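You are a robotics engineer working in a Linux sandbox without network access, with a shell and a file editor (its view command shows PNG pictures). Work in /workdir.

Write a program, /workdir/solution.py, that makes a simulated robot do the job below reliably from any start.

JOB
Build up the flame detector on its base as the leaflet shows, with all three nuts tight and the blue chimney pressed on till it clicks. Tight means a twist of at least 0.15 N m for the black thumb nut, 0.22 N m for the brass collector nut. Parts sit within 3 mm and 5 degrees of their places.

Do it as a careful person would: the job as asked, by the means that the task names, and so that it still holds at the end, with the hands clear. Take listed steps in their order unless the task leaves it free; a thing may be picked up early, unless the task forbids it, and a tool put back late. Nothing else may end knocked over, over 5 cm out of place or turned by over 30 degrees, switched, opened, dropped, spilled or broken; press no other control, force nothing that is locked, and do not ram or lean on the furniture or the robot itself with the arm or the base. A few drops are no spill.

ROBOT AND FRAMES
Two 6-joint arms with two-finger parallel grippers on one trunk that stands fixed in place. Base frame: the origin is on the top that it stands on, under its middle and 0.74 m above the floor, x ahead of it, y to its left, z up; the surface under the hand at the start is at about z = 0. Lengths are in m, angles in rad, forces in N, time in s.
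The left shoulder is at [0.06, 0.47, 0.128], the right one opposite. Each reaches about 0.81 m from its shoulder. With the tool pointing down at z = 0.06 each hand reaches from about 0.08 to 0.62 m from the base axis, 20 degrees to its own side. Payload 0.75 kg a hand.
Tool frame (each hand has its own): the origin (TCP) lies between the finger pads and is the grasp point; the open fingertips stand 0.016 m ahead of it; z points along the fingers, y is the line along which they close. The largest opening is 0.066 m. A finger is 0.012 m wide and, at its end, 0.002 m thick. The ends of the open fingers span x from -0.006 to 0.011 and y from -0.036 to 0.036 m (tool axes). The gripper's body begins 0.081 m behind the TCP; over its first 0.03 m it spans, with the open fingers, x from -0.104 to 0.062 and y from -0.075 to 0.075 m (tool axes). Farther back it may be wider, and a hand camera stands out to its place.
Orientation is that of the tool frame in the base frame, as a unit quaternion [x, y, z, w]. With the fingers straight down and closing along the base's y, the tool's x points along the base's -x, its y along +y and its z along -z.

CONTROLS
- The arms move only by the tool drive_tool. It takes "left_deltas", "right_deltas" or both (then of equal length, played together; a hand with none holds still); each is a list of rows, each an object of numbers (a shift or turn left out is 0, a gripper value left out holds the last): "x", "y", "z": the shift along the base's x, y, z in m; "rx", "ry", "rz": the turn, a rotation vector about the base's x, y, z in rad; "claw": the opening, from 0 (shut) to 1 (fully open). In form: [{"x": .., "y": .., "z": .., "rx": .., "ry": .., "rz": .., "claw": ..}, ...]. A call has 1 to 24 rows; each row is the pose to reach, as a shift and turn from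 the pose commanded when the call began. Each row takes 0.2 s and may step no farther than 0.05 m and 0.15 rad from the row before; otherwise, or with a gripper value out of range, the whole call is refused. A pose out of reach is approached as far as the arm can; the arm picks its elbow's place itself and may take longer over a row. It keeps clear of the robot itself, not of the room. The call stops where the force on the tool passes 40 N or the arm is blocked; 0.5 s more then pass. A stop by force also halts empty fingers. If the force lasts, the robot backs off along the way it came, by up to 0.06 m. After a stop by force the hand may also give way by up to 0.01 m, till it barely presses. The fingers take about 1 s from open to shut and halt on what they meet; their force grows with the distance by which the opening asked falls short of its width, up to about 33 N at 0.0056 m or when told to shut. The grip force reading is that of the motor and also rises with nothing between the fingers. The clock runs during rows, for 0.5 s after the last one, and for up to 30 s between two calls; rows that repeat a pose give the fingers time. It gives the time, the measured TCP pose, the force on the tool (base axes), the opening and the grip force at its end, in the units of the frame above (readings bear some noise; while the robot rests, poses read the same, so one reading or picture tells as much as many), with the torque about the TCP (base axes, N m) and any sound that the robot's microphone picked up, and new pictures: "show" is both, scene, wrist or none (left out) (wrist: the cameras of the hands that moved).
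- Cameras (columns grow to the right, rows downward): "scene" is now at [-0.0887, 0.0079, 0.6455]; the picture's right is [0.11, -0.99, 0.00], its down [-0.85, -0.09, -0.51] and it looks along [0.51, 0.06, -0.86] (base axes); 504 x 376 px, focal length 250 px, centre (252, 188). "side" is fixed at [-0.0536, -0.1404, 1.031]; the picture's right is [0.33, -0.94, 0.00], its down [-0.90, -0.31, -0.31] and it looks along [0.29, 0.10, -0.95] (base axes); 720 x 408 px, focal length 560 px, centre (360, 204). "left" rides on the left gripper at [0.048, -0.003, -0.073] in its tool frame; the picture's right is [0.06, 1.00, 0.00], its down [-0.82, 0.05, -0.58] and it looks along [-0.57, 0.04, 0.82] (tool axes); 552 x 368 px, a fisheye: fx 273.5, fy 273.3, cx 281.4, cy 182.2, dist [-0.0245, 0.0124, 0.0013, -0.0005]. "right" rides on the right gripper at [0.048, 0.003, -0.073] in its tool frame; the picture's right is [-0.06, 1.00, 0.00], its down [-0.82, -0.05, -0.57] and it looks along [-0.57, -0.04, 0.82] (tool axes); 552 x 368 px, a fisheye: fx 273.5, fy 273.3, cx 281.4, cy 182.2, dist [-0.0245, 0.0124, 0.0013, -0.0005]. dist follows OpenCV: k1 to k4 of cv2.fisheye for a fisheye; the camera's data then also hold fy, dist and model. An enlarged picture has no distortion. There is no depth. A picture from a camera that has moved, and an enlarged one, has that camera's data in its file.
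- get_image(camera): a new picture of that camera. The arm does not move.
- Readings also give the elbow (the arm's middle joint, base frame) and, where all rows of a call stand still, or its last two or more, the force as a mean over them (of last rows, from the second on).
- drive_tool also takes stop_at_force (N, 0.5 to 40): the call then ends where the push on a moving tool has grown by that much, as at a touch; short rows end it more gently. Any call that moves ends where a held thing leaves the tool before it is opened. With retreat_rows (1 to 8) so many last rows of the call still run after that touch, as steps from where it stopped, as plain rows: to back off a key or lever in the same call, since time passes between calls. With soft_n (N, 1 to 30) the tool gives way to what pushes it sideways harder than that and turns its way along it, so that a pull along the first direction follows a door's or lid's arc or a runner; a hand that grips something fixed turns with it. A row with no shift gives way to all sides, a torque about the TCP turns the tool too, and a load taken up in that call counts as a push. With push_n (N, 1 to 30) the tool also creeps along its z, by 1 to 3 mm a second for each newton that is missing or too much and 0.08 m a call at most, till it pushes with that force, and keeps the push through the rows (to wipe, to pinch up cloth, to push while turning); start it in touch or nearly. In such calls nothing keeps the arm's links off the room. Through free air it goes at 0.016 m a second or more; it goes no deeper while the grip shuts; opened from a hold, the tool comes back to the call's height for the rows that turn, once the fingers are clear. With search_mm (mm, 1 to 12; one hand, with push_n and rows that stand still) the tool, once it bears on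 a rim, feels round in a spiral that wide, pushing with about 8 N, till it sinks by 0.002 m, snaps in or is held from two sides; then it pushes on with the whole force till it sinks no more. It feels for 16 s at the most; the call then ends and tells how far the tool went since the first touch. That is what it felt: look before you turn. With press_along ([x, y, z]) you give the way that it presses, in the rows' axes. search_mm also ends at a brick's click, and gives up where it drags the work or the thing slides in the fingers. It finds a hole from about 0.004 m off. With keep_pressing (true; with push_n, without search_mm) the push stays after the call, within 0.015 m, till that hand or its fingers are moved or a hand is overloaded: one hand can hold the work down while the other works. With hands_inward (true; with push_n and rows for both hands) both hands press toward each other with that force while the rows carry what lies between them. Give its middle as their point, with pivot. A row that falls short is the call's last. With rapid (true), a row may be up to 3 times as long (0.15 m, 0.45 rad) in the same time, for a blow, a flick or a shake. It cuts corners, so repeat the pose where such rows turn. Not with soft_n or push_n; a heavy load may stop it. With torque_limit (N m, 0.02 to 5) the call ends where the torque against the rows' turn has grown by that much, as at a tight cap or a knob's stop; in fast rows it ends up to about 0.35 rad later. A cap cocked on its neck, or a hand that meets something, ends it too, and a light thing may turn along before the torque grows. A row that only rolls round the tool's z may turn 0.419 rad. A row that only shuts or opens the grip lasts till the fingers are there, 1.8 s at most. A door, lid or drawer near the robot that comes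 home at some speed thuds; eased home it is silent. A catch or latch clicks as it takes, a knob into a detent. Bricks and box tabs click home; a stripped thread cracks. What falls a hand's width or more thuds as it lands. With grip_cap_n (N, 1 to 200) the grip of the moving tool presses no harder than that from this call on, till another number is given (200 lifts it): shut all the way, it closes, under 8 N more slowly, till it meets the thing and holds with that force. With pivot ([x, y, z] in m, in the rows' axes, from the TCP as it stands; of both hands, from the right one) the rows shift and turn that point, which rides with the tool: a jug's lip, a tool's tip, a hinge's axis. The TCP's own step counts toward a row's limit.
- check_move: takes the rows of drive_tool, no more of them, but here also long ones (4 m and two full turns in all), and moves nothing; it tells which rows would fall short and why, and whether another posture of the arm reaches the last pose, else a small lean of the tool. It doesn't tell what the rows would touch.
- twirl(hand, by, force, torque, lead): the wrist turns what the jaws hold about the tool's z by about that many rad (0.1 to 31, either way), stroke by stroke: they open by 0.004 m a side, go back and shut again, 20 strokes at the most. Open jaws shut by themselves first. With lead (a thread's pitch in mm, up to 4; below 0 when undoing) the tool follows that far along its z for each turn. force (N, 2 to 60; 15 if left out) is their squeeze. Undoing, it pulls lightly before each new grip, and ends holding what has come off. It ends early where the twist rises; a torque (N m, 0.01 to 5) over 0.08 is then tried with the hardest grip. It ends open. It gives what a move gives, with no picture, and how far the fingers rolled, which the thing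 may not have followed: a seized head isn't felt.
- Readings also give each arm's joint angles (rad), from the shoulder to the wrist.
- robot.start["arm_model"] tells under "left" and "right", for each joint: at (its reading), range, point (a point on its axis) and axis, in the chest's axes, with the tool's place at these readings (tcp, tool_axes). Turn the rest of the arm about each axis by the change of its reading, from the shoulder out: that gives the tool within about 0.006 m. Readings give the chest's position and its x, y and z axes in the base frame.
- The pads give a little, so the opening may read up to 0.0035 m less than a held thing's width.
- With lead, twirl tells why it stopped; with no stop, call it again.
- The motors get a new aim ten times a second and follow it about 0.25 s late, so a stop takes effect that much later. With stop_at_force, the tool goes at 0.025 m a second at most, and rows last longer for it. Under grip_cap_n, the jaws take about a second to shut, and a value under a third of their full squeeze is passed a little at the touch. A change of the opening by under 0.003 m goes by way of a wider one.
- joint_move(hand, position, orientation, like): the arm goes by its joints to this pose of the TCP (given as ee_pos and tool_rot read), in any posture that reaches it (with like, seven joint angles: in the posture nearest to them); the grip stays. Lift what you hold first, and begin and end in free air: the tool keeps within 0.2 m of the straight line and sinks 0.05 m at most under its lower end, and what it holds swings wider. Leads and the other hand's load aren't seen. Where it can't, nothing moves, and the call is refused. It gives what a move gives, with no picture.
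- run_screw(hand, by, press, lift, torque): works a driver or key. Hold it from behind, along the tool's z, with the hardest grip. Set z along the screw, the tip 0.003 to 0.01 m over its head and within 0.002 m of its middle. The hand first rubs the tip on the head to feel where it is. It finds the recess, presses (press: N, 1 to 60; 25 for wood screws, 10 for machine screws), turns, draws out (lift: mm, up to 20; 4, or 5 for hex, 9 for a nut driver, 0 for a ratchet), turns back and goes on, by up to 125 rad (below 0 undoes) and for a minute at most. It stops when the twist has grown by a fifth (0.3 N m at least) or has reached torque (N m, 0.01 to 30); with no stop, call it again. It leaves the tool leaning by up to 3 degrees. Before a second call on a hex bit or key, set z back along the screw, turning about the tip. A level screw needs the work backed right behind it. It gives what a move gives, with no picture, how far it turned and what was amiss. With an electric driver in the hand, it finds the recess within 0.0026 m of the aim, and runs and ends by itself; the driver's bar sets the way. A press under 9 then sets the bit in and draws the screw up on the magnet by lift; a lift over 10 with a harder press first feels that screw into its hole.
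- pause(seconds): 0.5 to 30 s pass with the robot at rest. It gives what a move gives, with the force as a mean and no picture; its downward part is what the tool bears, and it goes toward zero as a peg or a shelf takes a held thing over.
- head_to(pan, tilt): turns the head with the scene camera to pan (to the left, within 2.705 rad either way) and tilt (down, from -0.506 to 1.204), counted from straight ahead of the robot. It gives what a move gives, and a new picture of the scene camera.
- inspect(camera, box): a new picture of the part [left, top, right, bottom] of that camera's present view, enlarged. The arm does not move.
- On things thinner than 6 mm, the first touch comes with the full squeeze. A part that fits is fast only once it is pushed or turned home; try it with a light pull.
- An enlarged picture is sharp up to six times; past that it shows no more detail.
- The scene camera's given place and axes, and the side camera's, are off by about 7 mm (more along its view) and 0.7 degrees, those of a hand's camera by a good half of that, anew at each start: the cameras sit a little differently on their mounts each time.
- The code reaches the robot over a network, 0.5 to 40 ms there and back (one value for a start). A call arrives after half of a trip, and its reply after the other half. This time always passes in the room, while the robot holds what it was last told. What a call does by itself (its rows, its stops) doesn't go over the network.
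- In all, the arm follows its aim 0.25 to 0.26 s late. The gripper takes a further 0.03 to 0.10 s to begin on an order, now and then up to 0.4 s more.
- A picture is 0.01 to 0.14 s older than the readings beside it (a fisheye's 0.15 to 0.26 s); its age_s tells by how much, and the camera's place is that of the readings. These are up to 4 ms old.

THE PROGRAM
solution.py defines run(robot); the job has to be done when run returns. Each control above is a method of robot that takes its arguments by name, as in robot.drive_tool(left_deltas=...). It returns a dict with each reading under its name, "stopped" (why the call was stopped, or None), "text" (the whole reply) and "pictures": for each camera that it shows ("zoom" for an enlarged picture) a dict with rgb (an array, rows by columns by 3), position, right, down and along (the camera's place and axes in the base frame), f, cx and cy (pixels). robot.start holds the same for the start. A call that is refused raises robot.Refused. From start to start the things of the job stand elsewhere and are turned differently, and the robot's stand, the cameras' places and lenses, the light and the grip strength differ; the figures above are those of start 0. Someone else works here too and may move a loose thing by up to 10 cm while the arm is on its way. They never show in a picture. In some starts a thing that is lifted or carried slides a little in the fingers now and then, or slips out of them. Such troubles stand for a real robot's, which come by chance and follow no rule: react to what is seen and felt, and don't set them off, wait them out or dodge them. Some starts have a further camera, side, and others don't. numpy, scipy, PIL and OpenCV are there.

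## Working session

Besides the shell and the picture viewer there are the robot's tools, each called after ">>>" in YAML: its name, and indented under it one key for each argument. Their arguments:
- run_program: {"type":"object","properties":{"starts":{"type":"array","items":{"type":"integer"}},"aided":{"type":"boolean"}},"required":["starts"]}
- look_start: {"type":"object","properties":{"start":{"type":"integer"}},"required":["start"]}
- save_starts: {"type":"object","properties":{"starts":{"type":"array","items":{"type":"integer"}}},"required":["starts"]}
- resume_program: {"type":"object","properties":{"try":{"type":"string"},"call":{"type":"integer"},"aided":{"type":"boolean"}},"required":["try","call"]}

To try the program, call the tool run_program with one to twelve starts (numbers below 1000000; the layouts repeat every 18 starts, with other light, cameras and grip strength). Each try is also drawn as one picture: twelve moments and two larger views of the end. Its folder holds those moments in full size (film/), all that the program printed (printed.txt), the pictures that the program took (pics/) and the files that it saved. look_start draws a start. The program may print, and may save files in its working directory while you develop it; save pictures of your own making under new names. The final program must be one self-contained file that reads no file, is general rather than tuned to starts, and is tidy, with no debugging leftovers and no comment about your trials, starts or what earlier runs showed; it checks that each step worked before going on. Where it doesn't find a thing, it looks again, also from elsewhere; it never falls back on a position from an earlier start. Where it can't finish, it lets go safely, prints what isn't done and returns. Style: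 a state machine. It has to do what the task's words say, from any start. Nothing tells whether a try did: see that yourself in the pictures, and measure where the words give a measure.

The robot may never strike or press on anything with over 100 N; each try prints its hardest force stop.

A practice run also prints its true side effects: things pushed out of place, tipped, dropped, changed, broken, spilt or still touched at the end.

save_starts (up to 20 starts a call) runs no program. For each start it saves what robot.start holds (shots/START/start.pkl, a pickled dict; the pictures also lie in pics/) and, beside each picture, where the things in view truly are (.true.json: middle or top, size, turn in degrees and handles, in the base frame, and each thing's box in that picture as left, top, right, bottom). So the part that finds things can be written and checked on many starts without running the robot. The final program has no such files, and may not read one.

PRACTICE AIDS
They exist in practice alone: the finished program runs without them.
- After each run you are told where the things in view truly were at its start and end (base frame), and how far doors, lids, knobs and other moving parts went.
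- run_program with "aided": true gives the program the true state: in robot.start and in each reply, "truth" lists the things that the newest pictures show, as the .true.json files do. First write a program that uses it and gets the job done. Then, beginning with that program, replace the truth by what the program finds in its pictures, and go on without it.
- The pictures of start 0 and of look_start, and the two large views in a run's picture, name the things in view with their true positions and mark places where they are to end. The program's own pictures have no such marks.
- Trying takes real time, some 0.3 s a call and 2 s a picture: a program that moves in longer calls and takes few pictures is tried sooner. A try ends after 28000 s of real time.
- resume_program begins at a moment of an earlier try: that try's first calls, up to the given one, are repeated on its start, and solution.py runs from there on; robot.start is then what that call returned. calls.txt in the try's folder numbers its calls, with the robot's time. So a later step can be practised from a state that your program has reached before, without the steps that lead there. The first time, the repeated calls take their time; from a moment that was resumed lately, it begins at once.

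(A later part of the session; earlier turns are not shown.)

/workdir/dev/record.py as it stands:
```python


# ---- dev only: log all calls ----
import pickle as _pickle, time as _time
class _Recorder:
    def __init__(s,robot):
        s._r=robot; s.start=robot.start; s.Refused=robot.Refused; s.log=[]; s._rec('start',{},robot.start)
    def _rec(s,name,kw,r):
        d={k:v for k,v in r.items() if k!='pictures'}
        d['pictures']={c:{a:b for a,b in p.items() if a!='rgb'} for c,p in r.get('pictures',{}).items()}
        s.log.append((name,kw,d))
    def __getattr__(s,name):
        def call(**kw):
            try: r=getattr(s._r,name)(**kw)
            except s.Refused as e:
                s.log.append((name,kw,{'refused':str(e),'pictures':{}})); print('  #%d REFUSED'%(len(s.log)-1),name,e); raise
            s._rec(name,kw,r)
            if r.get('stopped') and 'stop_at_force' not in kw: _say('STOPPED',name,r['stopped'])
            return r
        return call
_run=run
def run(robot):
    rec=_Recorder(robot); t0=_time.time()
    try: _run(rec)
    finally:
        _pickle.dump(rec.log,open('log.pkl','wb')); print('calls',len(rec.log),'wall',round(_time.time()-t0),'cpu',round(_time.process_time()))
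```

```bash
cd /workdir; wc -l src/*.py dev/*; cat dev/build.sh
```

```text
    283 src/a_geometry.py
    128 src/b_parts.py
    208 src/c_vision.py
    202 src/d_arm.py
    302 src/e_plan.py
    513 src/g_job.py
     22 dev/again.py
     31 dev/aided.py
     28 dev/armerr.py
     11 dev/armerr2.py
     40 dev/armerr3.py
     19 dev/band.py
   5829 dev/base_fits.pkl
      3 dev/build.sh
     21 dev/data.py
     46 dev/dimfit.py
     39 dev/e1.py
     36 dev/e2.py
     38 dev/e3.py
     79 dev/e4.py
    134 dev/e5.py
    110 dev/e5lib.py
     23 dev/e6.py
     70 dev/e7.py
     84 dev/hooks.py
     20 dev/lag.py
     34 dev/m_all.py
     16 dev/m_base.py
     24 dev/m_base2.py
     27 dev/m_finger.py
     43 dev/m_finger2.py
     32 dev/m_jet.py
     20 dev/m_jet2.py
     50 dev/m_parts.py
     26 dev/record.py
      9 dev/resume.py
     55 dev/xlib.py
   8655 total
#!/bin/bash
# build.sh [extras...] : src + extras + trace hooks + recorder
cd /workdir; cat src/[a-g]_*.py "$@" dev/hooks.py dev/record.py > solution.py; python3 -m py_compile solution.py && wc -l solution.py
```

```bash
cd /workdir; cat src/a_geometry.py src/b_parts.py
```

```text
from functools import lru_cache

import cv2
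import numpy as np
from scipy.optimize import least_squares
from scipy.spatial import ConvexHull, cKDTree
from scipy.spatial.transform import Rotation

MM = 0.001
DEG = np.pi / 180
X, Y, Z = np.eye(3)


# ---------------------------------------------------------------------------
# Poses (4 x 4 matrices)
# ---------------------------------------------------------------------------

def unit(v):
    return np.asarray(v, float) / (np.linalg.norm(v) + 1e-12)


def rot(vector):
    return Rotation.from_rotvec(np.array(vector, float)).as_matrix()


def rotvec(R):
    return Rotation.from_matrix(R).as_rotvec()


def pose(p=(0, 0, 0), R=np.eye(3)):
    T = np.eye(4)
    T[:3, :3], T[:3, 3] = R, p
    return T


def inv(T):
    return pose(-T[:3, :3].T @ T[:3, 3], T[:3, :3].T)


def apply(T, points):
    return np.asarray(points, float) @ T[:3, :3].T + T[:3, 3]


def shifted(T, shift):
    return pose(T[:3, 3] + shift, T[:3, :3])


def nudged(T, step):
    """T shifted by step[:3] and turned about its own origin by step[3:]."""
    return pose(T[:3, 3] + step[:3], rot(step[3:]) @ T[:3, :3])


def gap(T, goal):
    """The step that takes T to goal."""
    return np.r_[goal[:3, 3] - T[:3, 3], rotvec(goal[:3, :3] @ T[:3, :3].T)]


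def angle(a, b):
    return np.arctan2(np.linalg.norm(np.cross(a, b)), np.dot(a, b))


def swing(a, b):
    """The shortest rotation that turns direction a into direction b."""
    axis = np.cross(unit(a), unit(b))
    if np.linalg.norm(axis) < 1e-6:
        axis = np.cross(a, [0.6, 0.8, 0.01])
    return rot(unit(axis) * angle(a, b))


def wrap(a):
    return (a + np.pi) % (2 * np.pi) - np.pi


def heading(v):
    return np.arctan2(v[1], v[0])


def level(direction):
    return np.array([np.cos(direction), np.sin(direction), 0.0])


def about_z(a):
    return np.array([[np.cos(a), -np.sin(a), 0], [np.sin(a), np.cos(a), 0], [0, 0, 1]])


def about_y(a):
    return np.array([[np.cos(a), 0, np.sin(a)], [0, 1, 0], [-np.sin(a), 0, np.cos(a)]])


def all_round(count):
    return np.arange(count) * 2 * np.pi / count


def length(v):
    return float(np.linalg.norm(v))


def levelled(T, z):
    return pose([T[0, 3], T[1, 3], z], about_z(heading(T[:3, 0])))


# ---------------------------------------------------------------------------
# Solids: each gives the edges that an eye would see, what it hides and how far points are from it
# ---------------------------------------------------------------------------

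def segment(a, b, spacing):
    count = max(1, int(np.linalg.norm(b - a) / spacing))
    along = (np.arange(count)[:, None] + 0.5) / count
    return a + along * (b - a), np.tile(unit(b - a), (count, 1))


def circle(centre, radius, spacing):
    count = max(8, int(2 * np.pi * radius / spacing))
    a = (np.arange(count) + 0.5) * 2 * np.pi / count
    c, s, o = np.cos(a), np.sin(a), np.zeros(count)
    return centre + radius * np.c_[c, s, o], np.c_[-s, c, o]


def joined(pieces):
    pieces = pieces or [(np.zeros((0, 3)), np.zeros((0, 3)))]
    return np.vstack([p for p, _ in pieces]), np.vstack([d for _, d in pieces])


class Turned:
    """A solid of revolution about z. The closed outline is given as (radius, z) in mm,
    anticlockwise; a third entry marks a corner that shows no edge."""

    def __init__(self, outline):
        self.outline = np.array([corner[:2] for corner in outline], float) * MM
        self.sharp = [len(corner) == 2 and corner[0] > 0 for corner in outline]

    def edges(self, eye, spacing):
        pieces = [circle(z * Z, r, spacing) for (r, z), sharp in zip(self.outline, self.sharp) if sharp]
        reach, towards = np.hypot(eye[0], eye[1]), heading(eye)
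        for (r0, z0), (r1, z1) in zip(self.outline, np.roll(self.outline, -1, 0)):
            if z1 - z0 < 1.5 * MM or min(r0, r1) == 0:
                continue
            radius_at_eye = r0 + (r1 - r0) * (eye[2] - z0) / (z1 - z0)
            if abs(radius_at_eye) < reach:
                for side in (-1, 1):
                    out = level(towards + side * np.arccos(radius_at_eye / reach))
                    pieces.append(segment(r0 * out + z0 * Z, r1 * out + z1 * Z, spacing))
        return joined(pieces)

    def hides(self, points, eye):
        ray = eye - points
        ray /= np.linalg.norm(ray, axis=1)[:, None]
        ray[:, 2] += 1e-9
        (r0, z0), (r1, z1) = self.outline.T, np.roll(self.outline, -1, 0).T
        px, py, pz, dx, dy, dz = [v[:, None] for v in (*points.T, *ray.T)]
        flat, near = np.abs(z1 - z0) < 1e-7, 0.35 * MM
        t = (z0[flat] - pz) / dz
        r = np.hypot(px + t * dx, py + t * dy)
        hit = ((t > near) & (r > np.minimum(r0, r1)[flat]) & (r < np.maximum(r0, r1)[flat])).any(1)
        r0, z0, r1, z1 = r0[~flat], z0[~flat], r1[~flat], z1[~flat]
        slope = (r1 - r0) / (z1 - z0)
        here = r0 + slope * (pz - z0)
        a = dx ** 2 + dy ** 2 - (slope * dz) ** 2 + 1e-12
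        b = px * dx + py * dy - here * slope * dz
        disc = b ** 2 - a * (px ** 2 + py ** 2 - here ** 2)
        for side in (-1, 1):
            t = (-b + side * np.sqrt(np.maximum(disc, 0))) / a
            z = pz + t * dz
            hit |= ((disc > 1e-12) & (t > near) & (z > np.minimum(z0, z1)) & (z < np.maximum(z0, z1))).any(1)
        return hit

    def distance(self, points):
        (r0, z0), (r1, z1) = self.outline.T, np.roll(self.outline, -1, 0).T
        rising = z1 > z0
        out = np.hypot(points[:, :1], points[:, 1:2]) - np.maximum(r0, r1)[rising]
        beyond = np.maximum(z0[rising] - points[:, 2:], points[:, 2:] - z1[rising])
        return (np.hypot(out.clip(0), beyond.clip(0)) + np.maximum(out, beyond).clip(None, 0)).min(1)


class Convex:
    """A solid bounded by planes: normals . x <= limits."""

    def crossed(self, points, rays, shrink):
        speed = rays @ self.normals.T + 1e-15
        t = (self.limits - shrink - points @ self.normals.T) / speed
        return np.where(speed < 0, t, 0).max(1).clip(0) < np.where(speed > 0, t, 1).min(1).clip(None, 1)

    def distance(self, points):
        return (points @ self.normals.T - self.limits).max(1)


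class Prism(Convex):
    """A convex polygon (anticlockwise, mm) drawn out along z, with through holes (x, y, radius)."""

    def __init__(self, corners, bottom, top, holes=(), foot_shows=True):
        self.corners = np.array(corners, float) * MM
        self.bottom, self.top, self.foot_shows = bottom * MM, top * MM, foot_shows
        self.holes = np.array(holes, float).reshape(-1, 3) * MM
        side = np.roll(self.corners, -1, 0) - self.corners
        out = np.c_[side[:, 1], -side[:, 0], np.zeros(len(side))] / np.linalg.norm(side, axis=1)[:, None]
        self.normals = np.vstack([out, Z, -Z])
        self.limits = np.r_[(out[:, :2] * self.corners).sum(1), self.top, -self.bottom]

    def edges(self, eye, spacing):
        pieces = []
        for a, b in zip(self.corners, np.roll(self.corners, -1, 0)):
            pieces.append(segment(np.r_[a, self.top], np.r_[b, self.top], spacing))
            if self.foot_shows:
                pieces.append(segment(np.r_[a, self.bottom], np.r_[b, self.bottom], spacing))
            if self.top - self.bottom > 3 * MM:
                pieces.append(segment(np.r_[a, self.bottom], np.r_[a, self.top], spacing))
        face = self.top if eye[2] > self.top else self.bottom
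        pieces += [circle(np.array([x, y, face]), r, spacing / 2) for x, y, r in self.holes]
        return joined(pieces)

    def hides(self, points, eye):
        ray = eye - points
        hit = self.crossed(points, ray, 0.05 * MM)
        ends = [points[:, :2] + ray[:, :2] * np.maximum((z - points[:, 2:]) / (ray[:, 2:] + 1e-12), 0)
                for z in (self.bottom, self.top)]
        for x, y, r in self.holes:
            hit &= np.maximum(*[np.hypot(e[:, 0] - x, e[:, 1] - y) for e in ends]) > r + 0.02 * MM
        return hit


class Hull(Convex):
    """The convex hull of corners (mm), with the edges between the given pairs of them."""

    def __init__(self, corners, pairs=()):
        self.corners, self.pairs = np.array(corners, float) * MM, pairs
        faces = ConvexHull(self.corners).equations
        self.normals, self.limits = faces[:, :3], -faces[:, 3]

    def edges(self, eye, spacing):
        return joined([segment(self.corners[a], self.corners[b], spacing) for a, b in self.pairs])

    def hides(self, points, eye):
        return self.crossed(points, eye - points, 0.2 * MM)


def rectangle(x0, x1, y0, y1):
    return [(x0, y0), (x1, y0), (x1, y1), (x0, y1)]


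def hexagon(radius):
    return [radius * level(k * np.pi / 3)[:2] for k in range(6)]


def cylinder(radius, bottom, top):
    return Turned([(0, bottom), (radius, bottom), (radius, top), (0, top)])


class Body:
    """Solids that move together, each with its pose in the body's frame."""

    def __init__(self, *members):
        self.members = [m if isinstance(m, tuple) else (m, np.eye(4)) for m in members]

    def edges(self, eye, spacing):
        pieces = []
        for solid, T in self.members:
            points, directions = solid.edges(apply(inv(T), eye), spacing)
            pieces.append((apply(T, points), directions @ T[:3, :3].T))
        return joined(pieces)

    def hides(self, points, eye):
        hit = np.zeros(len(points), bool)
        for solid, T in self.members:
            back = inv(T)
            hit |= solid.hides(apply(back, points), apply(back, eye))
        return hit

    def distance(self, points):
        return np.min([solid.distance(apply(inv(T), points)) for solid, T in self.members], axis=0)


class Screen:
    """A solid that hides what lies behind it but whose own edges are not used."""

    def __init__(self, solid):
        self.hides, self.distance = solid.hides, solid.distance

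    def edges(self, eye, spacing):
        return joined([])


def at(x=0.0, y=0.0, z=0.0, R=np.eye(3)):
    return pose(np.array([x, y, z]) * MM, R)


# ---------------------------------------------------------------------------
# The things of the job (mm; each stands on its origin with z up, as it is fitted)
# ---------------------------------------------------------------------------

STUDS = [(8, -48), (8, 48)]
STUD_HOLES = [(x, y, 3.75) for x, y in STUDS]
STUD = Turned([(0, 40), (3, 40), (3, 55), (2, 56), (0, 56)])
GAS_FITTING = Screen(Prism(rectangle(-43, -20, -6, 6), 16, 30))
BASE = Body(Prism(rectangle(-45, 45, -80, 80), 0, 10), Prism(rectangle(-25, 25, -60, 60), 10, 40),
            Turned([(3.3, 40, 0), (8, 40), (8, 47.6), (7.6, 48), (4.3, 48), (3.3, 47)]),
            *[(STUD, at(x, y)) for x, y in STUDS], (GAS_FITTING, at(0, 28)), (GAS_FITTING, at(0, -28)))
BASE_FEET = 4 * MM

BOARD = Prism(rectangle(-80, 80, -110, 110), 0, 10)
HOUSING_BOARD = Body(BOARD, (cylinder(8, 10, 25), at(0, -75)), Screen(Prism(rectangle(-54, -18, -12, 88), 10, 18)))
COLLECTOR_BOARD = Body(BOARD, (cylinder(11, 10, 32), at(42, 69)))


class Kind:
    """A sort of part. The fingers take it where it is width wide, at the height grip_at, with their tips one of the
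    depths past that point and the point this far aside of the tool's axis. Flats are the headings of its flat sides."""

    def __init__(self, name, body, width, grip_at, depths, aside=2, flats=(), keyed=False, two_ended=False):
        self.name, self.body, self.flats, self.keyed, self.two_ended = name, body, np.array(flats), keyed, two_ended
        self.width, self.aside, self.depths = width * MM, aside * MM, np.array(depths) * MM
        self.waist = grip_at * MM * Z
        self.points = body.edges(np.ones(3), 4 * MM)[0]
        low, high = self.points.min(0), self.points.max(0)
        self.middle, self.radius = (low + high) / 2, length(high - low) / 2
        self.end_over_end = pose(2 * self.middle[2] * Z, np.diag([1.0, -1.0, -1.0]))

    def off_flat(self, direction):
        """The turn from this heading to the nearest flat side."""
        return min(wrap(self.flats - direction), key=abs, default=0.0)

    def spins(self, T):
        """The pose turned about the part's axis in the ways that look different, for a part with a hexagon."""
        return [T @ pose(R=about_z(a)) for a in np.array([0, -10, 10, -20, 20, 30]) * DEG][:6 if self is JET else 1]

    def posed(self, middle, tilt, direction, spin=0.0):
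        """The pose with its middle here and its axis tilted towards the direction."""
        R = about_z(direction) @ about_y(tilt) @ about_z(spin)
        return pose(middle - R @ self.middle, R)

    def ways_to_lie(self, middle, count):
        """Poses in which the part may have come to rest: on an end, on its side, or leaning on an edge."""
        if self.keyed:
            return [self.posed(middle, tilt, direction) for direction in all_round(3 * count)
                    for tilt in ((0,) if self.two_ended else (0, 105 * DEG, -105 * DEG))]
        ends = [self.posed(middle, tilt, 0) for tilt in ((0,) if self.two_ended else (0, np.pi))]
        tilts = (40, 90) if self.two_ended else (25, 80, 100)
        return [U for T in ends for U in self.spins(T)] + [
            self.posed(middle, tilt * DEG, direction, np.pi / 2) for tilt in tilts for direction in all_round(count)]


JET = Kind("flame jet", Body(
    Turned([(0, 0.8), (3, 0.8), (3, 20, 0), (0, 20)]), Prism(hexagon(5.54), 20, 31),
    Hull([(*corner, z) for z, radius in ((31, 5.54), (31.5, 5)) for corner in hexagon(radius)],
         [(6 + k, 6 + (k + 1) % 6) for k in range(6)]),
    Turned([(0, 31), (2, 31.5), (1.2, 36, 0), (1.2, 40), (0, 40)])),
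    width=10, grip_at=27, depths=(5, 3), flats=all_round(6) + np.pi / 6)
GASKET = Kind("red gasket", Body(
    Prism(rectangle(-23, 23, -58, 58), 0, 2, STUD_HOLES + [(0, 0, 8.75)], foot_shows=False)),
    width=46, grip_at=1, depths=(4, 1), flats=(0, np.pi), keyed=True, two_ended=True)
HOUSING = Kind("detector housing", Body(
    Prism(rectangle(-23, 23, -58, 58), 0, 5, STUD_HOLES),
    Turned([(9.5, 5, 0), (15, 5), (15, 51), (14, 52), (11.8, 52), (11.2, 51.2), (11.2, 46), (9.5, 46)]),
    Screen(Prism(rectangle(-32, -12, -5, 5), 17, 30))),
    width=30, grip_at=42, depths=(8, 5), keyed=True)
THUMB_NUT = Kind("black thumb nut", Body(
    Turned([(3, 0), (7, 0), (7, 4, 0), (10.9, 4), (10.9, 13.5, 0), (10.43, 14), (4.3, 14), (3.05, 14)])),
    width=21.6, grip_at=9.5, depths=(4,), aside=0)
INSULATOR = Kind("white insulator", Body(
    Turned([(7.1, 0), (10.4, 0), (10.8, 0.4), (10.8, 11.6), (10.4, 12), (7.1, 12), (6.3, 11.2), (6.3, 0.8)])),
    width=21.6, grip_at=8.5, depths=(3,), two_ended=True)
TUBE = Kind("collector tube", Body(
    Turned([(4.8, 0, 0), (6, 0.6), (6, 37.5, 0), (10.5, 37.5), (10.5, 39.5), (6, 39.5), (6, 64.2), (5.4, 65),
            (4.8, 65)])),
    width=12, grip_at=52, depths=(8, 4))
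BRASS_NUT = Kind("brass collector nut", Body(
    Turned([(15.4, 0), (18, 0), (18, 14.5, 0), (18.9, 14.6), (18.9, 33.5, 0), (18, 34), (7.2, 34), (7.2, 30),
            (15.4, 30, 0)])),
    width=38, grip_at=25, depths=(7,), aside=0)
CHIMNEY = Kind("blue chimney", Body(
    Turned([(6.3, 0), (12, 0), (12, 4), (10, 6), (10, 27.5), (9.5, 28), (6.3, 28)])),
    width=20, grip_at=17, depths=(7, 4))


class Step:
    """A step of the leaflet. Heights over the base: of the part's seat, of where it may be let go, of where it meets
    its mate (the part of an earlier step, or the base) and of where it is clear of all that stands beneath it.
    A twist or a click makes it fast."""

    def __init__(self, kind, seat, let_go, entry, clear=0, mate=None, place=(0, 0), twist=0.0, clicks=False):
        self.kind, self.mate, self.twist, self.clicks = kind, mate, twist, clicks
        self.seat, self.let_go, self.entry, self.clear = at(*place, seat), let_go * MM, entry * MM, max(clear, entry) * MM

    def raised(self, z):
        return pose([*self.seat[:2, 3], z])


STEPS = [Step(JET, 28, 30, 48),
         Step(GASKET, 40, 45, 56, clear=68),
         Step(HOUSING, 42, 42, 56, clear=68),
         Step(THUMB_NUT, 47, 53, 56, place=STUDS[0], twist=0.15),
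         Step(THUMB_NUT, 47, 53, 56, place=STUDS[1], twist=0.15),
         Step(INSULATOR, 88, 90, 94, mate=2),
         Step(TUBE, 62.5, 63, 100, mate=5),
         Step(INSULATOR, 102, 103, 127.5, mate=6),
         Step(BRASS_NUT, 84, 91, 97.5, clear=127.5, mate=2, twist=0.22),
         Step(CHIMNEY, 118, 120, 127.5, mate=6, clicks=True)]


class Thing:
    """A part and where it is; one that is caught on the assembly need not lie on anything."""

    def __init__(self, kind, T, caught=False):
        self.kind, self.T, self.caught = kind, T, caught

    @property
    def middle(self):
        return apply(self.T, self.kind.middle)

    @property
    def points(self):
        return apply(self.T, self.kind.points)
```

```bash
cd /workdir; cat src/c_vision.py src/d_arm.py
```

```text
# ---------------------------------------------------------------------------
# Fitting solids to the edges in a picture
# ---------------------------------------------------------------------------

FAINT = 0.07
EDGE_NOISE = 1.5


def camera_pose(picture):
    axes = np.column_stack([picture["right"], picture["down"], picture["along"]])
    return pose(picture["position"], Rotation.from_matrix(axes).as_matrix())


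class View:
    """An enlarged (pinhole) picture with the pose of its camera."""

    def __init__(self, picture, T):
        self.T, self.f, self.rgb = T, picture["f"], picture["rgb"]
        self.centre = np.array([picture["cx"], picture["cy"]]) - 0.5
        self.size = np.array(self.rgb.shape[1::-1])
        self.light = np.log(self.rgb.astype(np.float32) + 30)
        self.cache = {}

    @property
    def eye(self):
        return self.T[:3, 3]

    def project(self, points):
        local = apply(inv(self.T), points)
        return self.centre + self.f * local[..., :2] / np.maximum(local[..., 2:], 1e-3)

    def ray(self, pixel):
        return self.T[:3, :3] @ np.r_[(np.asarray(pixel) - self.centre) / self.f, 1]

    def depth(self, point):
        return (point - self.eye) @ self.T[:3, 2]

    def on_level(self, pixel, z):
        ray = self.ray(pixel)
        return self.eye + ray * (z - self.eye[2]) / ray[2]

    def slopes(self, blur):
        """Brightness slopes along columns and rows, scaled so that a step reads as its height."""
        if blur not in self.cache:
            soft = cv2.GaussianBlur(self.light, (0, 0), blur)
            scale = np.hypot(blur, 1.0) * 2.5 / 8
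            self.cache[blur] = [cv2.Sobel(soft, cv2.CV_32F, *d, scale=scale) for d in ((1, 0), (0, 1))]
        return self.cache[blur]

    def directions(self, shrink):
        """Edge directions as doubled angles, near unit length on any clear edge."""
        if ("directions", shrink) not in self.cache:
            gx, gy = self.slopes(max(0.8, 0.45 * shrink))
            field = np.dstack([(gx * gx - gy * gy).mean(2), (2 * gx * gy).mean(2)])
            field /= (gx * gx + gy * gy).mean(2)[..., None] + FAINT ** 2
            if shrink > 1:
                rows, columns = self.size[::-1] // shrink * shrink
                field = cv2.resize(field[:rows, :columns], None, fx=1 / shrink, fy=1 / shrink,
                                   interpolation=cv2.INTER_AREA)
            self.cache["directions", shrink] = field
        return self.cache["directions", shrink]


def outline(view, body, T, screens=(), step=5.0, clip=True):
    """The body's visible edge points: their places, pixels and normals in the picture."""
    eye = apply(inv(T), view.eye)
    points, directions = body.edges(eye, step * max(view.depth(T[:3, 3]), 0.03) / view.f)
    seen = ~body.hides(points, eye)
    points, directions = apply(T, points[seen]), directions[seen] @ T[:3, :3].T
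    pixels = view.project(points)
    along = view.project(points + 1e-5 * directions) - pixels
    stretch = np.linalg.norm(along, axis=1)
    seen = stretch > 0.15 * 1e-5 * view.f / view.depth(T[:3, 3])
    if clip:
        seen &= ((pixels > 2) & (pixels < view.size - 3)).all(1)
    for other, U in screens:
        back = inv(U)
        seen &= ~other.hides(apply(back, points), apply(back, view.eye))
    normals = np.c_[along[:, 1], -along[:, 0]][seen] / stretch[seen, None]
    return points[seen], pixels[seen], normals


def sample(image, pixels):
    pixels = pixels.astype(np.float32)
    return cv2.remap(image, pixels[..., 0], pixels[..., 1], cv2.INTER_LINEAR, borderMode=cv2.BORDER_REPLICATE)


def nearest_edges(view, pixels, normals, reach):
    """Along each normal, the offset (px) of the most likely edge, and how clear it is (0 to 1)."""
    stride = 0.5 if reach <= 3 else 1.0
    offsets = np.arange(-reach - stride, reach + 1.5 * stride, stride)
    spots = pixels[:, None] + offsets[None, :, None] * normals[:, None]
    gx, gy = [sample(g, spots) for g in view.slopes(0.8 if reach <= 4 else 1.5)]
    nx, ny = normals[:, None, None, 0], normals[:, None, None, 1]
    across, along = ((gx * nx + gy * ny) ** 2).mean(2), ((gy * nx - gx * ny) ** 2).mean(2)
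    clear = np.maximum(across - 3 * along, 0) / (across + FAINT ** 2)
    height = np.sqrt(across)
    before, middle, after = height[:, :-2], height[:, 1:-1], height[:, 2:]
    merit = ((middle >= before) & (middle > after)) * clear[:, 1:-1] * middle ** 0.25
    merit *= np.exp(-0.5 * (offsets[1:-1] / (0.6 * reach)) ** 2)
    pick = np.arange(len(pixels)), merit.argmax(1)
    bend = np.minimum(before[pick] - 2 * middle[pick] + after[pick], -1e-6)
    offset = offsets[1:-1][pick[1]] + stride * np.clip(0.5 * (before[pick] - after[pick]) / bend, -0.5, 0.5)
    return offset, clear[:, 1:-1][pick] * (merit[pick] > 0)


def pixel_shifts(view, points, normals):
    """How far each edge point's pixel moves along its normal as the point moves (px per m)."""
    local = apply(inv(view.T), points)
    slope = np.c_[normals, -(normals * local[:, :2]).sum(1) / local[:, 2]] * (view.f / local[:, 2:])
    return slope @ view.T[:3, :3].T


class Fit:
    """A pose and the share of the body's outline that was found there."""

    def __init__(self, T, support=0.0):
        self.T, self.support = T, support


class Belief:
    """How far a body may be from its expected pose: standard deviations, along these axes, of the place of one of
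    its points and of its turn."""

    def __init__(self, shift, turn, axes=np.eye(3), point=np.zeros(3)):
        self.point = point
        self.scale = np.kron(np.eye(2), axes.T) / np.r_[np.broadcast_to(shift, 3), np.broadcast_to(turn, 3)][:, None]

    def stiffness(self, T):
        lever = np.block([[np.eye(3), np.cross(T[:3, :3] @ self.point, np.eye(3))], [np.zeros((3, 3)), np.eye(3)]])
        return lever.T @ self.scale.T @ self.scale @ lever


def fit(views, body, T, belief, screens=(), reaches=(10, 6, 4, 3, 2, 2), expected=None):
    """Draws the body's pose onto the edges in the views, held to the expected pose by the belief."""
    expected = T if expected is None else expected
    stiffness, support = belief.stiffness(expected), 0.0
    for reach in reaches:
        rows, offsets, weights = [], [], []
        for view in views:
            points, pixels, normals = outline(view, body, T, screens)
            if len(points):
                offset, clear = nearest_edges(view, pixels, normals, reach)
                shifts = pixel_shifts(view, points, normals)
                rows.append(np.c_[shifts, np.cross(points - T[:3, 3], shifts)])
                offsets.append(offset)
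                weights.append(clear)
        if sum(map(len, rows)) < 12:
            return Fit(T)
        J, offset, clear = np.vstack(rows), np.concatenate(offsets), np.concatenate(weights)
        step, pull = np.zeros(6), stiffness @ gap(T, expected)
        for scale in np.array([1, 0.5, 0.3, 0.3]) * reach:
            weight = clear / (1 + ((offset - J @ step) / scale) ** 2) ** 2 / (EDGE_NOISE * max(1, reach / 4)) ** 2
            step = np.linalg.solve(J.T @ (weight[:, None] * J) + stiffness, J.T @ (weight * offset) + pull)
        T = nudged(T, step)
        support = np.mean(clear * np.exp(-0.5 * (offset - J @ step) ** 2))
    return Fit(T, support)


def best(fits):
    return max(fits, key=lambda found: found.support)


def slide(view, body, T, radius, screens=(), peaks=1):
    """Slides the body's outline over the picture, up to radius (m) sideways.
    Gives the best places as (score, pose)."""
    _, pixels, normals = outline(view, body, T, screens, clip=False)
    if len(pixels) < 12:
        return []
    depth = view.depth(T[:3, 3])
    shrink = int(np.clip(np.ptp(pixels, axis=0).max() / 45, 1, 6))
    field = view.directions(shrink)
    reach = int(radius * view.f / depth / shrink) + 1
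    cells = np.round((pixels + 0.5) / shrink - 0.5).astype(int)
    low, high = cells.min(0), cells.max(0) + 1
    if (high - low).max() > 600:
        return []
    stencil = np.zeros((*(high - low)[::-1], 2), np.float32)
    doubled = np.c_[normals[:, 0] ** 2 - normals[:, 1] ** 2, 2 * normals[:, 0] * normals[:, 1]]
    np.add.at(stencil, (cells[:, 1] - low[1], cells[:, 0] - low[0]), doubled / len(cells))
    window = cv2.warpAffine(field, np.c_[np.eye(2), reach - low], tuple(high - low + 2 * reach),
                            flags=cv2.INTER_NEAREST)
    scores = cv2.matchTemplate(window, stencil, cv2.TM_CCORR)
    found = []
    for _ in range(peaks):
        _, score, _, place = cv2.minMaxLoc(scores)
        cv2.circle(scores, place, max(3, int((high - low).min() / 5)), -1, -1)
        pixel = view.project(T[:3, 3]) + (np.array(place) - reach) * shrink
        ray, old = view.ray(pixel), T[:3, 3] - view.eye
        found.append((score, pose(view.eye + unit(ray) * np.linalg.norm(old), T[:3, :3])))
    return found


def locate(view, body, guesses, radius, belief, screens=(), peaks=2, keep=5, adjust=lambda T: T):
    """Finds a body from rough guesses of its pose: slides each, then fits the best few."""
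    hits = sorted((hit for T in guesses for hit in slide(view, body, T, radius, screens, peaks)),
                  key=lambda hit: -hit[0])
    fits = []
    for start in [adjust(T) for _, T in hits[:keep]]:
        rough = fit([view], body, start, belief, screens, (12, 8, 6, 4, 3))
        fits.append(fit([view], body, rough.T, belief, screens, (3, 2, 2), start))
    return best(fits + [Fit(guesses[0])])


def nearer_and_farther(view, T, shares=(0.93, 1.0, 1.07)):
    return [pose(view.eye + share * (T[:3, 3] - view.eye), T[:3, :3]) for share in shares]


# ---------------------------------------------------------------------------
# An arm with its gripper and hand camera
# ---------------------------------------------------------------------------

FULL_OPENING = 66 * MM
FINGERTIP = 16 * MM
DOWN = np.diag([-1.0, 1.0, -1.0])
ROW_NAMES = ("x", "y", "z", "rx", "ry", "rz")
JOINT_RANGES = np.array([(-2.9, 2.9), (-1.5, 1.35), (0.4, 2.75), (-1.7, 1.7), (0.25, 2.1), (-2.9, 2.9)])
JOINT_PLAY = np.array([0.022, 0.045, 0.025, 0.025, 0.025, 0.03])
SLACK = 15 * MM
STRIDE = 30 * MM

# Sections of a finger in the tool frame (mm): z, least and greatest x, inner and outer y from the pad.
FINGER = np.array([(16, -1.6, 8.4, 0, 1.6), (-10, -10.8, 13.5, 2.5, 13.3), (-50, -25, 22, 6, 32), (-81, -25, 22, 6, 32)])


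def fingers(opening):
    """Both fingers in the tool frame: their ends with edges, the rest as a screen."""
    solids = []
    for side in (-1, 1):
        end, middle, root = [[(x, side * (y + opening / 2 / MM), z) for y in (y0, y1) for x in (x1, x0)]
                             for z, x0, x1, y0, y1 in FINGER[:3]]
        solids += [Hull(end + middle, [(0, 1), (0, 2), (1, 5), (2, 6)]), Hull(middle + root)]
    return Body(*solids)


def grid(*axes):
    return np.stack(np.meshgrid(*axes), -1).reshape(-1, len(axes)).astype(float)


@lru_cache(None)
def hand_points(opening):
    """Points on the gripper's outside, in the tool frame."""
    points = [grid(np.linspace(-104, 62, 12), np.linspace(-75, 75, 11), [-81]),
              grid(np.linspace(-104, 62, 7), np.linspace(-75, 75, 7), [-115]),
              grid([35, 48, 62], [-20, 0, 20], [-68]), grid([-45, 0, 45], [-45, 0, 45], [-150, -200])]
    for z in (16, 13, 10, 6, 2, -3, -10, -18, -28, -39, -52, -66):
        x0, x1, y0, y1 = [np.interp(-z, -FINGER[:, 0], FINGER[:, k]) for k in range(1, 5)]
        across = np.linspace(y0, y1, 3) + opening / 2 / MM
        points.append(grid(np.linspace(x0, x1, 5), np.r_[across, -across], [z]))
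    return np.vstack(points) * MM


class Setback(Exception):
    """A step cannot go on as it was begun."""


class Arm:
    """Poses are those of the true tool: the joint readings corrected by the estimated offsets."""

    def __init__(self, robot, side):
        self.robot, self.side = robot, side
        model = robot.start["arm_model"][side]
        shoulder, elbow, wrist, tcp = np.array([model["point"][k] for k in (1, 3, 5)] + [model["tcp"]])
        self.shoulder = shoulder + robot.start["chest position"]
        self.lengths = np.linalg.norm([elbow - shoulder, wrist - elbow, tcp - wrist], axis=1)
        self.offsets, self.clicked = np.zeros(6), False
        self.note(robot.start)
        self.lens = robot.start["pictures"][side]
        self.mount = inv(self.tool) @ camera_pose(self.lens)

    def forward(self, q):
        upper, fore = about_z(q[0]) @ about_y(q[1]), about_z(q[0]) @ about_y(q[1] + q[2])
        R = fore @ about_z(q[3]) @ about_y(q[4]) @ about_z(q[5])
        return pose(self.shoulder + np.array([upper[:, 2], fore[:, 2], R[:, 2]]).T @ self.lengths, R)

    def joints(self, T):
        upper, fore, hand = self.lengths
        w = T[:3, 3] - hand * T[:3, 2] - self.shoulder
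        bend = np.arccos(min(1, (w @ w - upper ** 2 - fore ** 2) / (2 * upper * fore)))
        lean = np.arctan2(np.hypot(w[0], w[1]), w[2]) - np.arctan2(fore * np.sin(bend), upper + fore * np.cos(bend))
        R = (about_z(heading(w)) @ about_y(lean + bend)).T @ T[:3, :3]
        return np.array([heading(w), lean, bend, heading(R[:, 2]), np.arctan2(np.hypot(R[0, 2], R[1, 2]), R[2, 2]),
                         np.arctan2(R[2, 1], -R[2, 0])])

    def leeway(self, q):
        """How far (rad) this posture keeps the joints from the ends of their useful ranges."""
        return min((q - self.offsets - JOINT_RANGES[:, 0]).min(), (JOINT_RANGES[:, 1] - q + self.offsets).min())

    def outward(self, point):
        return heading(point - self.shoulder)

    def note(self, reply):
        def reading(name):
            return reply[f"{self.side}_{name}"]
        self.q = self.joints(pose(reading("ee_pos"), Rotation.from_quat(reading("tool_rot")).as_matrix()))
        self.opening, self.squeeze = reading("grip_width"), reading("grip_force")
        self.force, self.torque = np.array(reading("contact_force")), np.array(reading("ft_torque"))

    @property
    def tool(self):
        return self.forward(self.q + self.offsets)

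    def drive(self, steps, openings=None, **options):
        """One call of rows: steps from the present pose, with one opening for all or one for each."""
        rows = [dict(zip(ROW_NAMES, map(float, step))) for step in steps]
        if openings is not None:
            claws = np.broadcast_to(np.clip(np.array(openings) / FULL_OPENING, 0, 1), len(rows))
            rows = [dict(row, claw=float(claw)) for row, claw in zip(rows, claws)]
        reply = self.robot.drive_tool(**{f"{self.side}_deltas": rows}, **options)
        self.note(reply)
        self.clicked |= "click" in reply["text"]
        if reply["stopped"] and "left the tool" in reply["stopped"]:
            raise Setback("the part slipped out of the fingers")
        return reply

    def line(self, start, goal, pace=STRIDE):
        """Postures along a straight line, with the wrist turning the way its joints allow."""
        q0, q1, shift = self.joints(start), self.joints(goal), (goal - start)[:3, 3]
        count = int(length(shift) / pace) + 1
        while True:
            poses = [pose(start[:3, 3] + share * shift, self.forward(q0 + share * (q1 - q0))[:3, :3])
                     for share in np.linspace(0, 1, count + 1)]
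            if max(length(gap(a, b)[3:]) for a, b in zip(poses, poses[1:])) < 0.12:
                return [self.joints(T) for T in poses[1:]]
            count += 1 + count // 5

    def through(self, poses):
        """Postures from here through these poses, with a short rest at each."""
        postures = []
        for start, goal in zip([self.tool, *poses], poses):
            postures += self.line(start, goal) + [self.joints(goal)]
        return postures

    def play(self, postures, opening=None):
        """Moves through free air along these postures, in as many calls as it takes."""
        while postures:
            count = len(postures) % 22 or 22
            batch = self.line(self.tool, self.forward(postures[0]), 45 * MM) + postures[1:count]
            origin, postures = self.forward(self.q), batch[24:] + postures[count:]
            reply = self.drive([gap(origin, self.forward(q - self.offsets)) for q in batch[:24]], opening)
            if reply["stopped"]:
                raise Setback(f"the {self.side} arm was stopped on its way")

    def run_up(self, goal):
        """The joint offsets from which every joint meets the goal as it will go on moving on the way down."""
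        onward = self.joints(shifted(goal, -2 * MM * Z)) - self.joints(goal)
        moves = np.abs(onward) > 2e-4
        return -np.where(moves, np.sign(onward), 0.8) * np.maximum(np.abs(onward) * 8, JOINT_PLAY)

    def approach(self, goal, via=(), straight=0.0, opening=None):
        """Comes down to the goal, the last stretch straight, with the friction and play of all joints taken up."""
        above = shifted(goal, straight * Z)
        q, back = self.joints(above), self.run_up(above)
        if straight and not via:
            via = [shifted(self.tool, (straight + SLACK) * Z)]
        postures = self.through([*via, self.forward(q + back)]) + [q + share * back for share in (0.7, 0.4, 0.15)]
        self.play(postures + self.line(above, goal, 8 * MM) + [self.joints(goal)] * 2, opening)

    def settle(self, goal, within, tries, straight=0.0, point=np.zeros(3)):
        """Repeats the approach until this point of the tool rests at its goal; each try allows a little more."""
        for attempt in range(tries):
            miss = apply(goal, point) - apply(self.tool, point)
            if length(miss[:2]) < within * (1 + 0.1 * attempt) and abs(miss[2]) < 2.5 * MM \
                    and length(gap(self.tool, goal)[3:]) < 1.2 * DEG:
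                return
            self.approach(goal, straight=straight)

    def push(self, shift, force):
        """Moves straight on by this shift, or until the hand meets this force."""
        count = int(np.clip(length(shift) / MM, 2, 22))
        steps = [np.r_[shift * min(k, count) / count, 0, 0, 0] for k in range(1, count + 2)]
        return self.drive(steps, stop_at_force=force)

    def rise(self, height, way=Z):
        count = int((height + SLACK) / (12 * MM)) + 1
        self.drive([np.r_[way * (height + SLACK) * k / count, 0, 0, 0] for k in range(1, count + 1)])

    def grip(self, opening, force=200):
        self.drive(np.zeros((2, 6)), opening, grip_cap_n=force)

    def look(self, points, margin):
        """An enlarged picture of the hand camera round these points."""
        camera = self.tool @ self.mount
        local = apply(inv(camera), points)
        off_axis = np.arctan2(np.hypot(local[:, 0], local[:, 1]), local[:, 2])
        bent = off_axis * np.polyval([*self.lens["dist"][::-1], 1], off_axis ** 2)
        pixels = self.lens["f"] * (bent / np.hypot(local[:, 0], local[:, 1]))[:, None] * local[:, :2]
        pixels += self.lens["cx"], self.lens["cy"]
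        margin *= self.lens["f"] / np.linalg.norm(local, axis=1).mean()
        size = np.array(self.lens["rgb"].shape[1::-1])
        low, high = np.clip(pixels.min(0) - margin, 0, size), np.clip(pixels.max(0) + margin, 0, size)
        half = np.clip((high - low) / 2, 35, 180)
        centre = np.clip((low + high) / 2, half, size - half)
        reply = self.robot.inspect(camera=self.side, box=[int(v) for v in (*(centre - half), *(centre + half))])
        return View(reply["pictures"]["zoom"], camera)

    def hand(self, opening=None):
        return fingers(self.opening if opening is None else opening), self.tool

    def find_fingers(self):
        """Corrects the camera's place on the hand by where it sees the fingertips."""
        body, T = self.hand()
        view = self.look(apply(T, grid([-0.02, 0.015], [-0.6 * self.opening, 0.6 * self.opening], [0.01])), 8 * MM)
        found = locate(view, body, nearer_and_farther(view, T, (0.9, 0.95, 1, 1.05, 1.1)), 14 * MM,
                       Belief(6 * MM, 0.1 * DEG), peaks=1)
        if found.support > 0.6:
            self.mount = inv(found.T) @ view.T
        return found.support > 0.6
```

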